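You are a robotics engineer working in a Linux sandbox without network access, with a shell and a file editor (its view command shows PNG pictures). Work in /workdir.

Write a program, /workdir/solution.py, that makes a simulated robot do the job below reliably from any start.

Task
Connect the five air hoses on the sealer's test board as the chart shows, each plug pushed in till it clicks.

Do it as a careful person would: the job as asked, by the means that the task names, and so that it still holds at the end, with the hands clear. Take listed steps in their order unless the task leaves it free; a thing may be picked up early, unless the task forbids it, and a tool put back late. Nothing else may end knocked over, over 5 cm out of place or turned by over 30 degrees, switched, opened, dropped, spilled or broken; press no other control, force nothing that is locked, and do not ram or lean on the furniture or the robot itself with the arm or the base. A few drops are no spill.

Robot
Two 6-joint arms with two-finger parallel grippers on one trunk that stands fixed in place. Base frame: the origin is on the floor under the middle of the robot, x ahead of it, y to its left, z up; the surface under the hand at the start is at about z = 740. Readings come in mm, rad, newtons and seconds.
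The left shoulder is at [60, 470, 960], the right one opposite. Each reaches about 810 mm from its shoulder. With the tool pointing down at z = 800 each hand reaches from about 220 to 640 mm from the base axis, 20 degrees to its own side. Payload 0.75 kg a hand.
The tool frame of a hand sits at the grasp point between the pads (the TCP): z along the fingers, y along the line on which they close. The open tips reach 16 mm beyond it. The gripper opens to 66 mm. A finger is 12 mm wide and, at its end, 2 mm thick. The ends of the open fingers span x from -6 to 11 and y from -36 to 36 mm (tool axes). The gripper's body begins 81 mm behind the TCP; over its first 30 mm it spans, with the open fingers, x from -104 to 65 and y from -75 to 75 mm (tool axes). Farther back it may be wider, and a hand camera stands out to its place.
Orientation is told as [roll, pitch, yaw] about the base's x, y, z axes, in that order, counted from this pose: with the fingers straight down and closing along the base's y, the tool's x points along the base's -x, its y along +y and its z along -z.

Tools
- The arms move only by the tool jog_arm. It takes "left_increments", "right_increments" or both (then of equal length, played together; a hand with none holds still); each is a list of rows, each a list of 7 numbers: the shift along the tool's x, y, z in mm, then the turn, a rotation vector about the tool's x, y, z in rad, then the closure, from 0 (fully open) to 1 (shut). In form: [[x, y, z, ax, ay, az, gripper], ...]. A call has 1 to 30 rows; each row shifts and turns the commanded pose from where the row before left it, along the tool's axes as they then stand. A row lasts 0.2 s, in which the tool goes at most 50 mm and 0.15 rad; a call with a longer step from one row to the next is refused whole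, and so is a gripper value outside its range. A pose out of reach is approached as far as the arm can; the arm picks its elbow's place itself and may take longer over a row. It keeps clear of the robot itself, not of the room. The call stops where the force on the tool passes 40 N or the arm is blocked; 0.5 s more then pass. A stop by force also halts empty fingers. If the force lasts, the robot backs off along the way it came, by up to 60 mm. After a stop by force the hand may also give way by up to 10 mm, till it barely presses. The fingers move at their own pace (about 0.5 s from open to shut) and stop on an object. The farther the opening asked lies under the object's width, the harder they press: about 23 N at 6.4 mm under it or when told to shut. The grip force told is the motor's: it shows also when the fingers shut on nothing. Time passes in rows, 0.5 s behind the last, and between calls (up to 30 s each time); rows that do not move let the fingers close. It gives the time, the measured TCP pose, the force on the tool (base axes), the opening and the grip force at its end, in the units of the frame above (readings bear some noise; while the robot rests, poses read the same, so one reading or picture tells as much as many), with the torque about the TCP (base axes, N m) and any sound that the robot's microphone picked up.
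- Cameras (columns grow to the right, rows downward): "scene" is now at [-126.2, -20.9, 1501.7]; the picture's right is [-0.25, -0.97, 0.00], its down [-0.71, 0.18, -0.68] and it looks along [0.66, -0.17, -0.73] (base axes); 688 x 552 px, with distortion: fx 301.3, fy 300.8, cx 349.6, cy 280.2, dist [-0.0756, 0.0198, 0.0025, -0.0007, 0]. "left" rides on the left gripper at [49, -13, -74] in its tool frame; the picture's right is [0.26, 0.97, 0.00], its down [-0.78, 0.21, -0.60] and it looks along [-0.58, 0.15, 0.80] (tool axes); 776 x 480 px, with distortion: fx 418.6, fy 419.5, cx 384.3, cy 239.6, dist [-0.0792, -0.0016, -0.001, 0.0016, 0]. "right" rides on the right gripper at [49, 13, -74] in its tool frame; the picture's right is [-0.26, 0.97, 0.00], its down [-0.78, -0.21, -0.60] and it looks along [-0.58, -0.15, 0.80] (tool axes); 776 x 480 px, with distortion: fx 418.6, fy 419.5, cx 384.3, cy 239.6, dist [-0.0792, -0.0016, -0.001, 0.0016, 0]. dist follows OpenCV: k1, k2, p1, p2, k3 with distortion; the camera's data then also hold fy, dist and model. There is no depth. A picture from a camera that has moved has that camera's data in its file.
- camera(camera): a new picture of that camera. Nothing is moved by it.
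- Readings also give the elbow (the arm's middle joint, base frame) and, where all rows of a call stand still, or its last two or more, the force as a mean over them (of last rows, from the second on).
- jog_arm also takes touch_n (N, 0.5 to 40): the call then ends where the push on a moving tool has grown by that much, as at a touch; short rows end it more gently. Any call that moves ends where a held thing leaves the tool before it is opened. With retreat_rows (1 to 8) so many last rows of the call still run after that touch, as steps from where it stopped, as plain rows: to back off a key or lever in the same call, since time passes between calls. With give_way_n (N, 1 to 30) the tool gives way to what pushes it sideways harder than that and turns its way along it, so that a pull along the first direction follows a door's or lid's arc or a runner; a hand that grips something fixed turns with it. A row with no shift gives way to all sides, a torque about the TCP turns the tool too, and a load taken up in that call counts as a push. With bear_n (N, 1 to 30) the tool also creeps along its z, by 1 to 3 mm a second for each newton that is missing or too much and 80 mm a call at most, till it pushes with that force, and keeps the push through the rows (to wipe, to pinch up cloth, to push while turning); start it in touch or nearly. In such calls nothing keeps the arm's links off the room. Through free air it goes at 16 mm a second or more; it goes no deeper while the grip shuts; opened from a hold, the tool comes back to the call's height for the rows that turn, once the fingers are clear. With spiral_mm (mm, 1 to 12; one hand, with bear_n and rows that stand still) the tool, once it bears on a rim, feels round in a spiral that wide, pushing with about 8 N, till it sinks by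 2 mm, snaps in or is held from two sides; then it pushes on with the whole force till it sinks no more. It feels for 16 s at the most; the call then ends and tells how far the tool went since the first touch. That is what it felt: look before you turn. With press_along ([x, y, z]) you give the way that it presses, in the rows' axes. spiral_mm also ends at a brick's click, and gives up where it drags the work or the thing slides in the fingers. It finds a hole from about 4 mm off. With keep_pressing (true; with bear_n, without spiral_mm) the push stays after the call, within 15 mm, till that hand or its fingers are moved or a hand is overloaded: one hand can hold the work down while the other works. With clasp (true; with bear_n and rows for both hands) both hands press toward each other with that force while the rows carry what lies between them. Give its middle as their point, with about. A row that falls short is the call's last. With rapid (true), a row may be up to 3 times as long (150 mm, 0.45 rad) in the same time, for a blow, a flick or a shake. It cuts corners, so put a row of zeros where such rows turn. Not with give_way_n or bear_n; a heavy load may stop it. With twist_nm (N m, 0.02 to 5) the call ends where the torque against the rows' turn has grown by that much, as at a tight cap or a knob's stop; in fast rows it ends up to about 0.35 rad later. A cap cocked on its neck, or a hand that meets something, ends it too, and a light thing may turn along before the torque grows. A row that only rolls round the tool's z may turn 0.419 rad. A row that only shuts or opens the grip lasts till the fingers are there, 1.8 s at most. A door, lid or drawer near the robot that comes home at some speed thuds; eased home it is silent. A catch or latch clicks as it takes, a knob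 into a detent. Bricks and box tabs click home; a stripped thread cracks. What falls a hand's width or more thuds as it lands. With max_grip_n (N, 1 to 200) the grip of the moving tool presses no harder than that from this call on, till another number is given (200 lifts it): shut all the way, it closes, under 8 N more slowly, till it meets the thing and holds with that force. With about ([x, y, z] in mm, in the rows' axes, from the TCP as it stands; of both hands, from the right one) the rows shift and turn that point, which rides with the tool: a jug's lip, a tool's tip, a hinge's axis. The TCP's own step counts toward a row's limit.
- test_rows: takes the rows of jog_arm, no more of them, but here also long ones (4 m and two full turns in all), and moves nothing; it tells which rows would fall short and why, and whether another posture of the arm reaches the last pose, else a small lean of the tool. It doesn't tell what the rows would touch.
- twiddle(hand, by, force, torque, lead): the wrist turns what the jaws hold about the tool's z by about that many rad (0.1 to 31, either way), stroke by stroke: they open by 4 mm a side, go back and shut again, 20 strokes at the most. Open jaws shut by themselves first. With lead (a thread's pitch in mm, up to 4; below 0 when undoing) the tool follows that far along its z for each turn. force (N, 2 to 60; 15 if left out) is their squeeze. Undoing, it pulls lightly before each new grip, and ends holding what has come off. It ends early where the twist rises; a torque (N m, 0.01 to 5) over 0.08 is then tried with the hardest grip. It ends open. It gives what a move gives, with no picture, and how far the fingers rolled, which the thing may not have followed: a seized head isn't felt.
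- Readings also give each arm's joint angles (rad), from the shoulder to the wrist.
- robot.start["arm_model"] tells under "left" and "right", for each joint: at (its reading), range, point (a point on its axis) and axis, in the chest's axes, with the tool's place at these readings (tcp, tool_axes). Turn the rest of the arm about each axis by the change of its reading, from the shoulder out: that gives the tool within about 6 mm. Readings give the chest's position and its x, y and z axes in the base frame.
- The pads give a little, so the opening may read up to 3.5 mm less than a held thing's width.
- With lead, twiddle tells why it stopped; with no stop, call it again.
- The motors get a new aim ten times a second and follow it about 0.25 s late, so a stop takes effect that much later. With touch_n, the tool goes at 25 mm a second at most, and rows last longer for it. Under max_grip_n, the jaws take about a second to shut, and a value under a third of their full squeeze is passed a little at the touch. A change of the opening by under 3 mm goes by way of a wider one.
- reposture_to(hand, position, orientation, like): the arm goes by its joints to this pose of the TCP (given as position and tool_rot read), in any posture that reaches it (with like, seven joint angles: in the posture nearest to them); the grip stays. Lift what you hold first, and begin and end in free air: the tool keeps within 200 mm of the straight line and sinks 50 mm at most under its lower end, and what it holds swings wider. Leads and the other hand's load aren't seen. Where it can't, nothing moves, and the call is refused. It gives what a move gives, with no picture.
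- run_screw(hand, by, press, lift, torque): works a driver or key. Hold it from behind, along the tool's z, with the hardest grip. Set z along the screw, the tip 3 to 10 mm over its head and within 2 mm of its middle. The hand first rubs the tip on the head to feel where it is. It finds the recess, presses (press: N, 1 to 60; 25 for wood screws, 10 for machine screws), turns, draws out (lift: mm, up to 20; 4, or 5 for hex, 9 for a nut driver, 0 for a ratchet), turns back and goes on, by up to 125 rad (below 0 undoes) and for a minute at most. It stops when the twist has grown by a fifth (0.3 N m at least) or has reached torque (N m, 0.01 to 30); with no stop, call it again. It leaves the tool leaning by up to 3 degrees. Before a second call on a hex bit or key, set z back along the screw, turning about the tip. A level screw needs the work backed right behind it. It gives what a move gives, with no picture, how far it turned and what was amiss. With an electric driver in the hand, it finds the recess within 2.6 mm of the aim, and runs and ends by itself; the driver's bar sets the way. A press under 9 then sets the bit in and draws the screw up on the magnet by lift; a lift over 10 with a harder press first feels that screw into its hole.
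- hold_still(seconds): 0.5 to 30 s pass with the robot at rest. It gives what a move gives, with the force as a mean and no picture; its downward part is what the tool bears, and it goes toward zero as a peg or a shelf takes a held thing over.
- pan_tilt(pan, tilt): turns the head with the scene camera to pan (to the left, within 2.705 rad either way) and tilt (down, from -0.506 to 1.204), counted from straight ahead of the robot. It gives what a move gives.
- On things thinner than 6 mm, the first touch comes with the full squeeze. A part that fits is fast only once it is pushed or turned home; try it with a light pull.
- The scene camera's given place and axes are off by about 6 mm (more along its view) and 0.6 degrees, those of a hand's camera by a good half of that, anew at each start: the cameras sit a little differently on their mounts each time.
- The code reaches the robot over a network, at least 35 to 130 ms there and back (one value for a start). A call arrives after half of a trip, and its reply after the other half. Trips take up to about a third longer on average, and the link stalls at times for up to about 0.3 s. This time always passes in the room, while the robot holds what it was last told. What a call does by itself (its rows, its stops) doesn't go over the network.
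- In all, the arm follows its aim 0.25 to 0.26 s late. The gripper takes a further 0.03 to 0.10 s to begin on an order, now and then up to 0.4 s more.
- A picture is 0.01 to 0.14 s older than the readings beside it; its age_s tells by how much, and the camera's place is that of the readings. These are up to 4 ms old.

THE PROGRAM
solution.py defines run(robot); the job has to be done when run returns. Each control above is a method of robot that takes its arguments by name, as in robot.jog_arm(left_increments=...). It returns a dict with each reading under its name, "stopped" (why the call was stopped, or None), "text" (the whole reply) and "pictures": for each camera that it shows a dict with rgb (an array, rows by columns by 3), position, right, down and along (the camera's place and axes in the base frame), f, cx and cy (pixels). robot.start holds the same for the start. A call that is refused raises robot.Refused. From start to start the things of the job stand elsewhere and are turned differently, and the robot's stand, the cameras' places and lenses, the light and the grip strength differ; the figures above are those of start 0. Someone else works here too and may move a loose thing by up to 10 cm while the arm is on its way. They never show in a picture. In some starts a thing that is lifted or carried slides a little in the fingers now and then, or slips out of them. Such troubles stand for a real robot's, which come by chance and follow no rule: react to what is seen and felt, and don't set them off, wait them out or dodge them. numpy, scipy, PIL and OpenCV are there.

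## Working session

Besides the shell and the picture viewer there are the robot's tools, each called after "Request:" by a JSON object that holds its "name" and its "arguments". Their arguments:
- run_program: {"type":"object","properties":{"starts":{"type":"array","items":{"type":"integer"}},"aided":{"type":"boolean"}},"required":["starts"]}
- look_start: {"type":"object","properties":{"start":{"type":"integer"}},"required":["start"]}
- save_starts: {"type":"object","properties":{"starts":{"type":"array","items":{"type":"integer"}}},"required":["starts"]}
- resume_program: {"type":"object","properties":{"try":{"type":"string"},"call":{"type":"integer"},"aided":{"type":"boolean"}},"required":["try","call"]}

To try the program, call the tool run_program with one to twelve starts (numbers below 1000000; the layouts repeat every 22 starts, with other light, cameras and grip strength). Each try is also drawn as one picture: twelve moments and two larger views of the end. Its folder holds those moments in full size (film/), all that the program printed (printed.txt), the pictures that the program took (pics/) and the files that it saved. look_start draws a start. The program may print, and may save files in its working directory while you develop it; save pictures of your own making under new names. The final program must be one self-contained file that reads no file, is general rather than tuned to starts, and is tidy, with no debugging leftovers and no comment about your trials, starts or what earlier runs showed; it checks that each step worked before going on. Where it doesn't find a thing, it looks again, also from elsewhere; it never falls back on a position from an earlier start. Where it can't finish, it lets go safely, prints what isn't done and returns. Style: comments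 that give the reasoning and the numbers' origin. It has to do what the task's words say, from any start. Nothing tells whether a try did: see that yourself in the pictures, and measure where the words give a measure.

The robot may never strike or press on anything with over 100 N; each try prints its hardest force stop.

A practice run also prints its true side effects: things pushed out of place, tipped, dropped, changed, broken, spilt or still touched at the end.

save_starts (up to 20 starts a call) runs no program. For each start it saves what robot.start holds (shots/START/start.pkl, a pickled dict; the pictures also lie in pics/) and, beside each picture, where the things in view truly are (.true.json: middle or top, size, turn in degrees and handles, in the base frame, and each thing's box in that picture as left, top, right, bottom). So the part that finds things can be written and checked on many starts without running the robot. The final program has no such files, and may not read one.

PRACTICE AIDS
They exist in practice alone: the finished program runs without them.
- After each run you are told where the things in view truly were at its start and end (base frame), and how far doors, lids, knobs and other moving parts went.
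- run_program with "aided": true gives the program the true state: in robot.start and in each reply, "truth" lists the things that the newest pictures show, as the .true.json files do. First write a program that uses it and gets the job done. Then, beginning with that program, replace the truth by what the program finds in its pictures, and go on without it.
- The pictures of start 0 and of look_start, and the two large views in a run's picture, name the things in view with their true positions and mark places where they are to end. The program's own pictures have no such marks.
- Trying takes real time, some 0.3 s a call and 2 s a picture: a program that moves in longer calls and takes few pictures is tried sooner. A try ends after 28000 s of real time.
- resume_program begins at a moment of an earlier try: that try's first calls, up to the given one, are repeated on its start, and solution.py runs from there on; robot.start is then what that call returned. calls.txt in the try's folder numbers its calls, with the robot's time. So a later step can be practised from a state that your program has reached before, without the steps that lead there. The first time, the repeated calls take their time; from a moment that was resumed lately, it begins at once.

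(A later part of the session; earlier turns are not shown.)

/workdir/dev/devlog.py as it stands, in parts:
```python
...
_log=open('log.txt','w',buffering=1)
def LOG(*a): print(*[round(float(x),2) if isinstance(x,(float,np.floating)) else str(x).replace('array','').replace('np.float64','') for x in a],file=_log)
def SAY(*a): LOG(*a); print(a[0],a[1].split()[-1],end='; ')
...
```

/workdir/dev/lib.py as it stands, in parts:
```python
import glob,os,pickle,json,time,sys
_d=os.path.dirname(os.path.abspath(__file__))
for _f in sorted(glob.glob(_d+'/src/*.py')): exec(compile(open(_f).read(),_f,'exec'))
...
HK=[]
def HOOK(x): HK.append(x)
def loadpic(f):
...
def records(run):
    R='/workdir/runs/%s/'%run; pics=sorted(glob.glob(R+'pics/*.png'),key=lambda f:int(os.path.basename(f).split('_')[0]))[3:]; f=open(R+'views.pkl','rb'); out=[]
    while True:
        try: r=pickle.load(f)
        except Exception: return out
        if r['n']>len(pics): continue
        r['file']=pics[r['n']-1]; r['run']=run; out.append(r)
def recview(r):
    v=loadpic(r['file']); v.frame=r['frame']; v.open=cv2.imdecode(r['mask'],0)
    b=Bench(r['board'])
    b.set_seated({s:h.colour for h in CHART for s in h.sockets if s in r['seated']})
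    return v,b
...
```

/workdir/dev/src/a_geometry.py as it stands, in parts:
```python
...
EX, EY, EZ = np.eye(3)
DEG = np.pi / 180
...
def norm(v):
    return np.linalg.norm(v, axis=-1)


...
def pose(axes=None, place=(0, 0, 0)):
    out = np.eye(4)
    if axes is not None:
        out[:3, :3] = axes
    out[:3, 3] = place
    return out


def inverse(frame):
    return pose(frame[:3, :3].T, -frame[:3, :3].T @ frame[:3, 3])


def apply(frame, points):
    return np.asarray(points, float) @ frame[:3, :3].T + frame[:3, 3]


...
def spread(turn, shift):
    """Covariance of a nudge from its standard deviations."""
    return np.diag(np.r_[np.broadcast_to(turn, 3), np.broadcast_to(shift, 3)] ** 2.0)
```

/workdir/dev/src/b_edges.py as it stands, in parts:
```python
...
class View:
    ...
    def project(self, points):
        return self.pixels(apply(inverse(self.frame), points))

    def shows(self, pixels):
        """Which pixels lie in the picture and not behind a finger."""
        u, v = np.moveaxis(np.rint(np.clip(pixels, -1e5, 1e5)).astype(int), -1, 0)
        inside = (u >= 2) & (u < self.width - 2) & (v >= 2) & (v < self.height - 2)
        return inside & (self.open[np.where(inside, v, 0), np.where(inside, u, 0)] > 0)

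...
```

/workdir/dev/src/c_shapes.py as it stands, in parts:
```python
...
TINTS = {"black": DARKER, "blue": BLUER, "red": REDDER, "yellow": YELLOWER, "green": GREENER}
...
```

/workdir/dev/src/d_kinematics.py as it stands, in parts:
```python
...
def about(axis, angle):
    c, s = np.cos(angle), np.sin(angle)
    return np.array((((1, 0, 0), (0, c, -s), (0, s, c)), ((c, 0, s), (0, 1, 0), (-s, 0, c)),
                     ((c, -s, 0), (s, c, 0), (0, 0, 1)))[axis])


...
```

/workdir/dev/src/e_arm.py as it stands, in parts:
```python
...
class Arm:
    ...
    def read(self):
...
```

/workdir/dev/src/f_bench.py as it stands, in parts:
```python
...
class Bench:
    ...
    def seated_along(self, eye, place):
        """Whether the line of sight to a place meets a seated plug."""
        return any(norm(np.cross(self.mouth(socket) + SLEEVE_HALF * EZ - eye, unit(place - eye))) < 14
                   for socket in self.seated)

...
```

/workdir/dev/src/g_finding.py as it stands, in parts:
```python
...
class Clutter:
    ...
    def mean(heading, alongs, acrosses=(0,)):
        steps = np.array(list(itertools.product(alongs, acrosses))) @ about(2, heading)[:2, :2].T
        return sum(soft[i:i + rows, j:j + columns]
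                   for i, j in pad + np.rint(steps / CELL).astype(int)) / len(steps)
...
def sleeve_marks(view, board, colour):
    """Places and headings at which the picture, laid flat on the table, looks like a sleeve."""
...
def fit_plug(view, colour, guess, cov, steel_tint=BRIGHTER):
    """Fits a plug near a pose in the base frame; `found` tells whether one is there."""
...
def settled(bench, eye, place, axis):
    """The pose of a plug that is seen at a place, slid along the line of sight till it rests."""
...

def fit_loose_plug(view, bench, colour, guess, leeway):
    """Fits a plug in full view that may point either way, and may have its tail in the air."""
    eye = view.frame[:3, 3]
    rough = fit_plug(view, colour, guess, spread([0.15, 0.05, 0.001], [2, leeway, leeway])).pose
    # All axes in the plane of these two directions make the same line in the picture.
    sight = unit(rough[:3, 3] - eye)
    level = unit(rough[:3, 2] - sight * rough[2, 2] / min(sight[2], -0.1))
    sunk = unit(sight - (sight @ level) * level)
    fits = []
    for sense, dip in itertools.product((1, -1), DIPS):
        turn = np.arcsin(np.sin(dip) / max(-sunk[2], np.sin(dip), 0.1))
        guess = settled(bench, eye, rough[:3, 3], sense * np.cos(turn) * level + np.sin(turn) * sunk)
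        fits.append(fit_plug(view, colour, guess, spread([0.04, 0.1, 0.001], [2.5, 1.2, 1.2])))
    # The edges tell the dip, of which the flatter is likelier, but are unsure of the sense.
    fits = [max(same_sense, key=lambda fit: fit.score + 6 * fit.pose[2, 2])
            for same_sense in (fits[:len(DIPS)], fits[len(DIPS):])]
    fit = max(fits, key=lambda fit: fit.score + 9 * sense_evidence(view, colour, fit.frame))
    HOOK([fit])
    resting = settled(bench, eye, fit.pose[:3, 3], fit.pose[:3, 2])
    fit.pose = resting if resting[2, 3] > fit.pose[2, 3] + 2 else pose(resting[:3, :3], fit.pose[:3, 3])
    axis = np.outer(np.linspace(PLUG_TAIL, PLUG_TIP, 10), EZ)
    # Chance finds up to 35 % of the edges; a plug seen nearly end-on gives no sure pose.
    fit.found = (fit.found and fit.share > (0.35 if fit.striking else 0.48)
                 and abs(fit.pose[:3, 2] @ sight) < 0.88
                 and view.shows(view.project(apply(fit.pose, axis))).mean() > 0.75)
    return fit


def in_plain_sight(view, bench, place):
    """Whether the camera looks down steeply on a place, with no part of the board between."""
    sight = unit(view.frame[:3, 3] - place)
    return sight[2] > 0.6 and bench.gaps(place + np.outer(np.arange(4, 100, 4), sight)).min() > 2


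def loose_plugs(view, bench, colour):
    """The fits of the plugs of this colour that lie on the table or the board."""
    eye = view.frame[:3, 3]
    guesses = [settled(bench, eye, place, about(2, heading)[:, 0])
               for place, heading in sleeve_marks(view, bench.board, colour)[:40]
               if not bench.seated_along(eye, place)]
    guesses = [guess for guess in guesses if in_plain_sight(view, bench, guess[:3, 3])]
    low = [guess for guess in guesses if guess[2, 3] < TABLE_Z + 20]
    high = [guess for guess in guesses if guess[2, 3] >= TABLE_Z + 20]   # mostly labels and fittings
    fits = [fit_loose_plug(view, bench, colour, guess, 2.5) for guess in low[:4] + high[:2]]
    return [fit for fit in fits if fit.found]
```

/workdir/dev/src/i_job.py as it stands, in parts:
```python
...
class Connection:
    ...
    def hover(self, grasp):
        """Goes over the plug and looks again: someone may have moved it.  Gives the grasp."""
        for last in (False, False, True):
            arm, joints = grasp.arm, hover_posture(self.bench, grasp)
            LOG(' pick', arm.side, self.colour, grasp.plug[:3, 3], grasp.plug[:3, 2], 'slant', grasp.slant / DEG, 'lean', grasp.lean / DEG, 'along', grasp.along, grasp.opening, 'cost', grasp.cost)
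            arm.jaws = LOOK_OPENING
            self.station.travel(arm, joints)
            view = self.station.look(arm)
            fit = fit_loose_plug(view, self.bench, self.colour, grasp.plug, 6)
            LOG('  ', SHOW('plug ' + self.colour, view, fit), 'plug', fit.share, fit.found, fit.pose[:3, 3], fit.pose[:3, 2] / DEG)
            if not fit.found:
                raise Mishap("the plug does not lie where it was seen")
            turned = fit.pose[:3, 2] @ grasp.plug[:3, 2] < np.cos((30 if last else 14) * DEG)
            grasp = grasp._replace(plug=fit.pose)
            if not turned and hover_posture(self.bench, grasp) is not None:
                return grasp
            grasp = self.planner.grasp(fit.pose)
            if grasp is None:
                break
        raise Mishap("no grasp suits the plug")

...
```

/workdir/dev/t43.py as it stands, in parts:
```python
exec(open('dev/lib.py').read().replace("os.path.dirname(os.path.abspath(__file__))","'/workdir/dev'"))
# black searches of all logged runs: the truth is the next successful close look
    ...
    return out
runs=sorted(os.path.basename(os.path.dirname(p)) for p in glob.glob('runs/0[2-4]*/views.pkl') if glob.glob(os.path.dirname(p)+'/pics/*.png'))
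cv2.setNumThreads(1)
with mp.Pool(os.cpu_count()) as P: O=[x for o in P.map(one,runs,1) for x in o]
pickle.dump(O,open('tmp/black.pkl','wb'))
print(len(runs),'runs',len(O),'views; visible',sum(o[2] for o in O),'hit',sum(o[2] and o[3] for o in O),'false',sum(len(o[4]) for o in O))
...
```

```bash
cd /workdir && sed -n 133,293p dev/src/b_edges.py; cat > dev/t44.py <<'E'
exec(open('dev/lib.py').read().replace("os.path.dirname(os.path.abspath(__file__))","'/workdir/dev'"))
O=pickle.load(open('tmp/black.pkl','rb'))
for run,n,vis,hit,false,mk,info,pb,T in O:
    if not vis or hit: continue
    r=[r for r in records(run) if r['n']==n][0]; v,b=recview(r); eye=v.frame[:3,3]
    G=[settled(b, eye, p, about(2, h)[:, 0]) for p,h in sleeve_marks(v,b.board,'black')[:40] if not b.seated_along(eye,p)]
    G=[g for g in G if in_plain_sight(v,b,g[:3,3]) and g[2,3]<760]
    for k,g in enumerate(G):
        d=(inverse(T)@g)
        if norm(d[:3,3])<18:
            s=''
            for sh in (-8,0,8):
              for sense in (0,1):
                f=fit_plug(v,'black',g@pose(about(0,np.pi*sense),sh*EZ),spread([0.15, 0.05, 0.001], [2, 2.5, 2.5])); e=inverse(T)@f.pose
                s+=' %s%.0f:%.0f'%('+-'[int(e[2,2]<0)],norm(e[1:3,3]),f.score)
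            print(run[9:],n,k,np.round(d[:3,3]),round(np.arcsin(d[1,2])/DEG),s)
E
python dev/t44.py
```

```text
class Fit:
    """Fits a shape's pose in the camera's frame, from a guess and its covariance.

    `shape(eye)` gives the edges seen from a place in the shape's frame.  The
    covariance is that of a nudge of the frame `pivot`, which carries the shape.
    After run(): `frame`, its covariance `cov`, `support` (edge points found
    where they should be) and `share` (their part of all that could be seen).
    """

    def __init__(self, view, shape, guess, cov, pivot=None):
        self.view, self.shape, self.prior = view, shape, cov
        self.pivot = guess if pivot is None else pivot
        self.offset = inverse(self.pivot) @ guess
        self.frame, self.cov, self.step = guess, cov, np.zeros(6)
        self.support = self.share = 0.0
        self.score = -np.inf

    def _frame(self, step):
        return self.pivot @ nudge(step) @ self.offset

    def _layout(self, step, margin):
        """The edges near the picture, their pixels, outward normals and Jacobian."""
        frame, view = self._frame(step), self.view
        eye = inverse(frame)[:3, 3]
        edges = self.shape(eye)
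        side = unit(np.cross(edges["along"], edges["at"] - eye))
        side *= np.where(np.sum(side * edges["out"], 1) < 0, -1, 1)[:, None]
        at = edges["at"] + side * edges["round"][:, None]
        seen = apply(frame, at)
        pixels = view.pixels(seen)
        size = np.array([view.width, view.height])
        keep = (seen[:, 2] > 30) & np.all(np.abs(pixels - size / 2) < size / 2 + margin, 1)
        edges, at, side, pixels = edges[keep], at[keep], side[keep], pixels[keep]
        along = unit(view.pixels(apply(frame, at + 0.05 * edges["along"])) - pixels)
        normals = along[:, ::-1] * [1, -1]
        outward = view.pixels(apply(frame, at + 0.05 * side)) - pixels
        normals *= np.where(np.sum(normals * outward, 1) < 0, -1, 1)[:, None]
        jacobian = np.stack([view.pixels(apply(self._frame(step + change), at)) - pixels
                             for change in 1e-4 * np.eye(6)], -1) / 1e-4
        slack = np.hypot(0.4, edges["slack"] * view.focal[0] / seen[keep, 2])
        return edges, pixels, normals, jacobian, slack

    def _candidates(self, count):
        """Coarse-to-fine beam search over the poses that the covariance allows."""
        edges, pixels, normals, jacobian, _ = self._layout(np.zeros(6), 40)
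        if len(edges) < 8:
            return []
        # Axes of the search: a step of 1 along one moves the edges by 1 px (rms).
        root = np.linalg.cholesky(self.prior)
        motion = jacobian.reshape(-1, 6) @ root
        variance, directions = np.linalg.eigh(motion.T @ motion / len(edges))
        sigma = np.sqrt(np.maximum(variance, 1e-9))
        basis = root @ directions / sigma
        stride = 2.0   # the first grid spans 2.8 deviations, as finely as 9000 poses allow
        while np.prod(2 * np.rint(2.8 * sigma / stride) + 1) > 9000:
            stride *= 1.2
        beam = np.array(list(itertools.product(
            *[stride * np.arange(-n, n + 1) for n in np.rint(2.8 * sigma / stride)])))
        while True:
            some = thinned(pixels, normals, max(4.0, stride))
            moves = (jacobian[some] @ basis).astype(np.float32)
            score = self._blurred_score(edges[some], pixels[some], normals[some],
                                        moves, beam, stride)
            score -= 0.25 * np.sum((beam / sigma) ** 2, 1)
            if stride <= 2.0:
                return best_apart(beam, score, 5.0, count) @ basis.T
            beam = best_apart(beam, score, 1.2 * stride, 14)
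            stride = max(2.0, stride / 1.8)
            around = [s for s in itertools.product(*[(-1, 0, 1) if 3 * s > stride else (0,)
                                                     for s in sigma])
                      if np.count_nonzero(s) <= 3]
            beam = (beam[:, None] + stride * np.array(around)).reshape(-1, 6)

    def _blurred_score(self, edges, pixels, normals, moves, beam, stride):
        """How well each pose of the beam meets edges in the picture, blurred to suit the stride."""
        view, blur = self.view, 0.6 * stride
        weight = cv2.GaussianBlur(view.open.astype(np.float32), (0, 0), blur)[..., None]
        soft = cv2.GaussianBlur(view.rgb * view.open[..., None], (0, 0), blur) / (weight + 1e-4)
        score = np.zeros(len(beam))
        for tint in np.unique(edges["tint"], axis=0):
            own = np.all(edges["tint"] == tint, 1)
            plane = soft @ (tint if tint.any() else BRIGHTER).astype(np.float32)
            # Slope times 2.5 * blur is the height of the step in grey levels.
            slopes = [np.pad(cv2.Sobel(plane, cv2.CV_32F, dx, 1 - dx) * view.open, 1).ravel()
                      * (2.5 * blur / 8) for dx in (1, 0)]
            at = pixels[own].astype(np.float32)[..., None] + moves[own] @ beam.T.astype(np.float32)
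            index = (np.clip(at[:, 1] + 1.5, 0, view.height + 1).astype(np.int32) * (view.width + 2)
                     + np.clip(at[:, 0] + 1.5, 0, view.width + 1).astype(np.int32))
            way = normals[own].astype(np.float32)
            drop = -(slopes[0][index] * way[:, :1] + slopes[1][index] * way[:, 1:])
            strength = drop / (np.abs(drop) + 20)
            score += (np.maximum(strength, 0.4 * strength) if tint.any()
                      else 0.6 * np.abs(strength)).sum(0)
        return score

    def _measure(self, edges, pixels, normals, reach):
        """For each edge point: the offset to the picture's edge, and trust in it."""
        offsets = np.arange(-reach - 2, reach + 3)
        ends = pixels[:, None] + normals[:, None] * offsets[:, None]
        along = normals[:, None, ::-1] * [1, -1]
        profile = sum(self.view.colours(ends + k * along) for k in (-1.2, 0, 1.2)) / 3
        change = profile[:, :-2] - profile[:, 2:]
        drop = np.where(edges["tint"].any(1)[:, None],
                        np.einsum("nsc,nc->ns", change, edges["tint"]), norm(change) / 1.7)
        before, here, after = drop[:, :-2], drop[:, 1:-1], drop[:, 2:]
        offsets, shown = offsets[2:-2], self.view.shows(ends[:, 2:-2])
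        trust = (here >= before) * (here > after) * (here > 3) * shown * here / (np.abs(here) + 6)
        best = np.argmax(trust * np.exp(-0.5 * (offsets / reach) ** 2), 1)
        pick = np.arange(len(best)), best
        bend = np.maximum(2 * here[pick] - before[pick] - after[pick], 1e-6)
        between = np.clip(0.5 * (after[pick] - before[pick]) / bend, -0.5, 0.5)
        return offsets[best] + between, trust[pick], shown[:, reach]

    def _refine(self, step):
        """Robust Gauss-Newton from this step; keeps the result if it is the best so far."""
        stiffness = np.linalg.inv(self.prior)
        for reach in (5, 3, 2):
            edges, pixels, normals, jacobian, slack = self._layout(step, 0)
            if len(edges) < 8:
                return
            offset, trust, shown = self._measure(edges, pixels, normals, reach)
            rows = np.einsum("nu,nuk->nk", normals, jacobian)
            change = np.zeros(6)
            for width in (reach, 0.6 * reach, 0.4 * reach, 0.3 * reach):
                miss = offset - rows @ change
                weight = trust / slack ** 2 / (1 + (miss / (width + slack)) ** 2) ** 2
                # Neighbouring points share their errors: each counts a quarter.
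                normal = 0.25 * (rows.T * weight) @ rows + stiffness
                change = np.linalg.solve(normal, 0.25 * (rows.T * weight) @ offset
                                         - stiffness @ step)
            step = step + change
        agree = trust * np.exp(-0.5 * ((offset - rows @ change) / (1.5 * slack)) ** 2)
        # About 15 % of the points agree by chance, wherever the shape is put.
        score = agree.sum() - 0.15 * shown.sum() - 0.5 * step @ stiffness @ step
        if score > self.score:
            self.score, self.step, self.frame = score, step, self._frame(step)
            self.cov = np.linalg.inv(normal)
            self.support, self.share = agree.sum(), agree.sum() / max(shown.sum(), 1)
            self.edges, self.agree = edges[shown], agree[shown]

    def run(self, tries=3):
        for step in self._candidates(tries):
            self._refine(step)
        return self


def thinned(pixels, normals, cell):
    """Indices of about one edge point per cell and direction, 450 at the most."""
    quadrant = np.rint(np.arctan2(normals[:, 1], normals[:, 0]) * 2 / np.pi) % 4
    index = np.unique(np.c_[np.floor(pixels / cell), quadrant], axis=0, return_index=True)[1]
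    return index[np.linspace(0, len(index) - 1, min(len(index), 450)).astype(int)]


def best_apart(points, score, distance, count):
    """The best-scoring points that lie at least this far from each other."""
    kept, score = [], score.astype(float)
    while len(kept) < count and np.isfinite(score.max()):
        kept.append(points[np.argmax(score)])
        score[norm(points - kept[-1]) < distance] = -np.inf
    return np.array(kept)

88 29 2 [-2. -7. -1.] 26  -7:4 +7:8 -8:6 +7:11 -7:-6 +6:2
89 28 0 [ 2. -7. -1.] 27  -6:2 +8:6 -7:7 +8:10 -8:3 +7:5
89 29 0 [ 2. -7. -2.] 16  -6:6 +6:8 -7:7 +6:10 -8:6 +6:5
89 30 2 [-0.  5. -0.] -29  -4:8 +4:18 -4:14 +4:19 -1:10 +1:11
89 32 0 [ 2. -7. -3.] 27  -6:6 +5:8 -6:6 +5:10 -7:-2 +8:1
99 27 0 [ 3. -6. -2.] 26  -5:6 +8:9 -5:7 +6:7 -7:6 +6:4
423660 27 1 [ 2. -8. -5.] 26  -6:4 +5:7 -6:5 +5:8 -16:-6 +8:-1
280636 29 0 [ 1. -7. -3.] 28  -6:6 +6:6 -6:7 +5:11 -4:0 +7:2
280636 30 0 [ 1. -7. -2.] 17  -6:9 +6:7 -7:12 +6:13 -8:6 +6:5
348923 31 0 [ 3. -7. -3.] 20  -5:4 +5:6 -6:6 +5:9 -6:4 +6:-0
348923 32 4 [-0.  2.  2.] -13  -2:25 +1:29 -2:33 +1:31 -2:29 +2:35
348923 33 0 [1. 1. 4.] -13  -5:18 +6:20 -4:19 +3:17 -1:21 +0:25
472077 28 1 [ 2. -6. -2.] 25  -6:2 +8:5 -6:6 +6:7 -8:-1 +7:-1
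101 29 0 [-2. -8.  1.] 25  -7:1 +7:3 -7:7 +6:12 -7:3 +6:7
101 30 0 [ 1. -6. -2.] 25  -6:4 +7:10 -6:8 +7:12 -8:2 +5:4
108 32 1 [-2. 13. -2.] 62  -8:3 +17:-2 -18:10 +16:10 -17:10 +17:8
108 32 2 [ 1. -6.  5.] 17  -9:1 +11:6 -7:6 +6:8 -2:0 +3:13
955408 29 0 [ 1. -7. -3.] 23  -6:6 +6:9 -6:6 +6:9 -7:3 +8:2
955408 31 1 [ 2. -7. -3.] 23  -6:3 +7:6 -4:4 +9:7 -10:-3 +3:8
955408 32 0 [ 2. -5. -3.] 23  -5:3 +8:3 -5:2 +4:3 -10:5 +8:-0
955408 34 0 [0. 2. 4.] -11  -9:18 +8:21 -5:22 +4:23 -1:22 +3:18
955408 35 0 [ 2. -7. -2.] 23  -6:5 +5:7 -6:8 +5:10 -7:3 +6:3
955408 36 2 [ -3.  -6. -16.] 23  -16:-1 +9:2 -18:4 +17:7 -22:-3 +21:4
955408 36 6 [-2. -0. 11.] 12  -16:13 +12:15 -6:17 +9:22 -4:21 +3:29
955408 37 0 [ -1. -12. -10.] 12  -8:9 +5:21 -15:10 +15:5 -15:10 +20:11
955408 41 7 [-0. -2.  4.] 1  -11:8 +7:19 -5:8 +5:22 -8:5 +1:26
```

```bash
cd /workdir && cat > dev/t45.py <<'E'
exec(open('dev/lib.py').read().replace("os.path.dirname(os.path.abspath(__file__))","'/workdir/dev'"))
import multiprocessing as mp
src=open('dev/src/g_finding.py').read()
turn,lee,nlow=sys.argv[1:4]
if turn!='-':
    src=src.replace("spread([0.15, 0.05, 0.001], [2, leeway, leeway])","spread([%s, 0.05, 0.001], [2, %s, %s])"%(turn,lee,lee)).replace('low[:4]','low[:%s]'%nlow)
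    exec(src)
O=pickle.load(open('tmp/black.pkl','rb'))
def one(o):
    run,n,vis,hit,false,mk,info,pb,T=o
    r=[r for r in records(run) if r['n']==n][0]; v,b=recview(r); t=time.process_time()
    fits=loose_plugs(v,b,'black')
    h=any(norm(f.pose[:3,3]-T[:3,3])<9 and f.pose[:3,2]@T[:3,2]>0.8 for f in fits)
    false=[(np.round(f.pose[:3,3]),round(f.share,2),round(f.score)) for f in fits if not(norm(f.pose[:3,3]-T[:3,3])<9 and f.pose[:3,2]@T[:3,2]>0.8) and (r['seated'] or norm(f.pose[:3,3]-T[:3,3])<100)]
    return run,n,vis,hit,h,false,time.process_time()-t
if len(sys.argv)<5: O=[o for o in O if o[2] and not o[3]]
cv2.setNumThreads(1)
with mp.Pool(2) as P: R=P.map(one,O,1)
print(sys.argv[1:],'vis',sum(r[2] for r in R),'hit',sum(r[2] and r[4] for r in R),'false',sum(len(r[5]) for r in R),'cpu %.2f'%np.mean([r[6] for r in R]))
if len(sys.argv)>4:
    for r in R:
        if r[5] or (r[2] and not r[4]): print(*r[:6])
E
export OMP_NUM_THREADS=1 OPENBLAS_NUM_THREADS=1; for a in "0.15 5 4" "0.25 2.5 4" "0.25 4 4" "0.25 6 4" "0.35 6 4" "0.25 6 5"; do python dev/t45.py $a; done
```

```text
['0.15', '5', '4'] vis 24 hit 10 false 4 cpu 1.69
['0.25', '2.5', '4'] vis 24 hit 10 false 4 cpu 1.65
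['0.25', '4', '4'] vis 24 hit 13 false 4 cpu 1.66
['0.25', '6', '4'] vis 24 hit 18 false 4 cpu 1.60
['0.35', '6', '4'] vis 24 hit 17 false 3 cpu 1.61
['0.25', '6', '5'] vis 24 hit 19 false 4 cpu 1.98
```

```bash
cd /workdir && export OMP_NUM_THREADS=1 OPENBLAS_NUM_THREADS=1; for a in "- - - all" "0.25 6 5 all"; do python dev/t45.py $a | sed 's/array//g; s/np.float64//g'; done
```

```text
['-', '-', '-', 'all'] vis 135 hit 111 false 8 cpu 1.66
020_start88 29 True False False []
020_start89 28 True False False []
020_start89 29 True False False []
020_start89 30 True False False []
020_start89 32 True False False []
020_start99 27 True False False []
036_start423660 27 True False False []
036_start472077 28 True True True [(([ 400., -243.,  754.]), (0.41), 12)]
037_start280636 29 True False False []
037_start280636 30 True False False []
037_start348923 31 True False False []
037_start348923 32 True False False []
037_start348923 33 True False False []
037_start348923 34 True True True [(([ 414., -160.,  754.]), (0.4), 16)]
037_start472077 28 True False False []
037_start472077 29 True True True [(([ 402., -251.,  755.]), (0.41), 13)]
038_start101 29 True False False []
038_start101 30 True False False []
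038_start101 31 True True True [(([ 451., -299.,  755.]), (0.38), 16)]
038_start108 32 True False False []
039_start102 29 True True True [(([ 456., -216.,  755.]), (0.4), 16)]
043_start955408 29 True False False [(([ 450., -249.,  755.]), (0.46), 15)]
043_start955408 31 True False False []
043_start955408 32 True False False []
043_start955408 34 True False False []
043_start955408 35 True False False []
043_start955408 36 True False False [(([ 574., -349.,  779.]), (0.37), 31)]
043_start955408 37 True False False []
043_start955408 39 False False False [(([ 512., -152.,  784.]), (0.41), 28)]
043_start955408 41 True False False []
['0.25', '6', '5', 'all'] vis 135 hit 130 false 11 cpu 1.82
020_start88 29 True False True [(([ 446., -292.,  754.]), (0.37), 11)]
036_start286684 20 False True True [(([ 370., -159.,  751.]), (0.36), 20)]
036_start43094 20 False False False [(([354.,  53., 747.]), (0.4), 13)]
036_start472077 28 True True True [(([ 400., -243.,  754.]), (0.41), 12)]
037_start348923 33 True False False []
037_start472077 28 True False True [(([ 401., -250.,  754.]), (0.43), 12)]
037_start472077 29 True True True [(([ 402., -251.,  755.]), (0.41), 13)]
038_start101 31 True True True [(([ 451., -299.,  755.]), (0.38), 16)]
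038_start108 32 True False False []
039_start102 29 True True True [(([ 455., -216.,  755.]), (0.4), 15)]
043_start955408 29 True False True [(([ 450., -249.,  755.]), (0.46), 15)]
043_start955408 32 True False False []
043_start955408 36 True False False [(([ 574., -349.,  780.]), (0.36), 30)]
043_start955408 39 False False False [(([ 512., -152.,  784.]), (0.41), 29)]
043_start955408 41 True False False []
```

```bash
cd /workdir && cp dev/src/g_finding.py tmp/g_old.py && python - <<'E'
p='dev/src/g_finding.py'; s=open(p).read()
def rep(a,b):
    global s
    assert a in s,a
    s=s.replace(a,b)
rep("def fit_loose_plug(view, bench, colour, guess, leeway):","def fit_loose_plug(view, bench, colour, guess):")
rep("    rough = fit_plug(view, colour, guess, spread([0.15, 0.05, 0.001], [2, leeway, leeway])).pose",
"    # The plate's edge can draw the guess for a black plug 8 mm and 0.5 rad aside.\n    rough = fit_plug(view, colour, guess, spread([0.25, 0.05, 0.001], [2, 6, 6])).pose")
rep("""    fits = [fit_loose_plug(view, bench, colour, guess, 2.5) for guess in low[:4] + high[:2]]
    return [fit for fit in fits if fit.found]
""","""    fits = [fit_loose_plug(view, bench, colour, guess) for guess in low[:5] + high[:2]]
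    fits = sorted((fit for fit in fits if fit.found), key=lambda fit: -fit.score)
    # Fits under 45 mm apart share a steel end, and the weaker one takes the hose for a sleeve.
    return [fit for rank, fit in enumerate(fits)
            if all(norm(fit.pose[:3, 3] - better.pose[:3, 3]) > 45 for better in fits[:rank])]
""")
open(p,'w').write(s)
p='dev/src/i_job.py'; s=open(p).read()
rep("grasp.plug, 6)","grasp.plug)")
open(p,'w').write(s)
E
cat > dev/t46.py <<'E'
exec(open('dev/lib.py').read().replace("os.path.dirname(os.path.abspath(__file__))","'/workdir/dev'"))
import multiprocessing as mp
OLD=dict(globals()); exec(open('tmp/g_old.py').read(),OLD)
def one(run):
    R=records(run); out=[]
    for i,r in enumerate(R):
        kind,*c=r['name'].split()
        if kind not in('search','plug'): continue
        c=c[0]
        nxt=next((q for q in R[i:] if q['name'].startswith('close')),None)
        if nxt is None or nxt['name']!='close '+c or nxt['fits'][0][1]<0.4: continue
        T=nxt['fits'][0][0]; v,b=recview(r)
        vis=v.shows(v.project(apply(T,np.outer([-26,0,26],EZ)))).all() and in_plain_sight(v,b,T[:3,3])
        if kind=='plug':
            G=[f[0] for q in R[:i] if q['name']=='search '+c for f in q['fits'] if norm(f[0][:3,3]-T[:3,3])<15]
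            if not G or norm(r['fits'][0][0][:3,3]-T[:3,3])>15: continue
            F=[[f] if f.found else [] for f in (OLD['fit_loose_plug'](v,b,c,G[-1],6),fit_loose_plug(v,b,c,G[-1]))]; vis=True
        else: F=[OLD['loose_plugs'](v,b,c),loose_plugs(v,b,c)]
        good=lambda f:norm(f.pose[:3,3]-T[:3,3])<9 and f.pose[:3,2]@T[:3,2]>0.8
        out.append((run,r['n'],kind,c,vis,[any(map(good,fits)) for fits in F],[[(np.round(f.pose[:3,3]),round(f.share,2),round(norm(f.pose[:3,3]-T[:3,3]))) for f in fits if not good(f) and (c in b.seated.values() or norm(f.pose[:3,3]-T[:3,3])<100)] for fits in F]))
    return out
runs=sorted(os.path.basename(os.path.dirname(p)) for p in glob.glob('runs/0[2-4]*/views.pkl') if glob.glob(os.path.dirname(p)+'/pics/*.png'))
cv2.setNumThreads(1)
with mp.Pool(2) as P: O=[x for o in P.map(one,runs,1) for x in o]
for kind in('search','plug'):
  for c in TINTS:
    S=[o for o in O if o[2]==kind and o[3]==c]
    print(kind,c,len(S),'vis',sum(o[4] for o in S),'hit vis',[sum(o[4] and o[5][k] for o in S) for k in(0,1)],'hit',[sum(o[5][k] for o in S) for k in(0,1)],'false',[sum(len(o[6][k]) for o in S) for k in (0,1)])
for o in O:
    if o[5]==[True,False] or o[6][1]: print(*o)
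E
export OMP_NUM_THREADS=1 OPENBLAS_NUM_THREADS=1; python dev/t46.py 2>&1 | sed 's/array//g; s/np.float64//g; s/np.int64//g' | cut -c1-220 > tmp/t46.txt; cat tmp/t46.txt
```

```text
Still running in the background as job /tmp/bash_jobs.1000/7bd8d5dd0c18 (pid 11706).
```

```bash
ps aux | grep t46 | head -5
```

```text
agent    12426  0.0  0.0   4320  2672 ?        S    10:28   0:00 grep t46
```

```bash
kill -- -$(cat /tmp/bash_jobs.1000/7bd8d5dd0c18/pid); cd /workdir && sed -i 's/^def HOOK(x): HK.append(x)/def HOOK(x): pass/' dev/lib.py && export OMP_NUM_THREADS=1 OPENBLAS_NUM_THREADS=1; timeout 2400 python dev/t46.py 2>&1 | sed 's/array//g; s/np.float64//g; s/np.int64//g' | cut -c1-220 > tmp/t46.txt; cat tmp/t46.txt
```

```text
Still running in the background as job /tmp/bash_jobs.1000/f06c10636103 (pid 12642).
```

```bash
ps aux | grep t46 | head -5 | cut -c1-90
```

```text
agent    12647  0.0  0.0   7696  3248 ?        S    10:38   0:00 timeout 2400 python dev/t
agent    12980  0.0  0.0   4320  2636 ?        S    10:58   0:00 grep t46
```

```bash
cat /workdir/tmp/t46.txt
```

```text
search black 203 vis 135 hit vis [(111), (130)] hit [120, 139] false [8, 3]
search blue 137 vis 108 hit vis [(107), (107)] hit [110, 110] false [3, 3]
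search red 307 vis 202 hit vis [(202), (202)] hit [207, 207] false [2, 2]
search yellow 213 vis 157 hit vis [(156), (156)] hit [160, 160] false [1, 1]
search green 158 vis 110 hit vis [(110), (110)] hit [119, 119] false [0, 0]
plug black 122 vis 122 hit vis [122, 122] hit [122, 122] false [0, 0]
plug blue 109 vis 109 hit vis [109, 109] hit [109, 109] false [0, 0]
plug red 147 vis 147 hit vis [147, 147] hit [147, 147] false [0, 0]
plug yellow 121 vis 121 hit vis [121, 121] hit [121, 121] false [0, 0]
plug green 114 vis 114 hit vis [114, 114] hit [114, 114] false [0, 0]
036_start190883 43 search blue True [True, True] [[], [(([465., 100., 781.]), (0.36), 133)]]
036_start423660 44 search blue True [True, True] [[(([488., 203., 787.]), (0.36), 185)], [(([488., 203., 786.]), (0.36), 185)]]
036_start43094 20 search black False [False, False] [[], [(([354.,  53., 747.]), (0.4), 34)]]
038_start107 46 search blue True [True, True] [[(([433., 250., 748.]), (0.8), 177)], [(([433., 250., 748.]), (0.8), 177)]]
038_start107 98 search yellow True [True, True] [[(([ 350., -127.,  747.]), (0.67), 129)], [(([ 350., -127.,  747.]), (0.67), 129)]]
039_start109 83 search red False [False, False] [[(([ 350., -186.,  747.]), (0.66), 289)], [(([ 350., -186.,  747.]), (0.66), 289)]]
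039_start110 77 search red True [True, True] [[(([ 390., -316.,  747.]), (0.73), 166)], [(([ 390., -316.,  747.]), (0.73), 166)]]
043_start955408 36 search black True [False, False] [[(([ 574., -349.,  779.]), (0.37), 172)], [(([ 574., -349.,  780.]), (0.36), 172)]]
043_start955408 39 search black False [False, False] [[(([ 512., -152.,  784.]), (0.41), 149)], [(([ 512., -152.,  784.]), (0.41), 149)]]
```

```bash
cd /workdir && python dev/final.py && cp -r dev/src dev/src_bak9 && cp solution.py tmp/final_v4.py && md5sum solution.py && grep -nEi "truth|open\(|pickle|imwrite|\bstarts?\b [0-9]|trial|earlier run|debug|TODO|sleep" solution.py; grep -n "print(" solution.py
```

```text
unused: ['_', '__init__']
2078 lines; longest 109 ; over 105: 8
aab1f355392abb10e30df8dc322e5152  solution.py
1571:            print(f"A view is left out: {mishap}")
1594:                print(f"While letting go, {mishap}")
1620:            print(f"The {seated[socket]} plug is no longer seen seated in {socket}")
1736:        print(f"{self.colour} hose to {self.socket}: {mishap}")
2068:                    print(f"{hose.colour} hose: {mishap}")
2073:        print(mishap)
2077:    print("Not done: " + ", ".join(missing) if missing else "All five hoses are connected.")
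```

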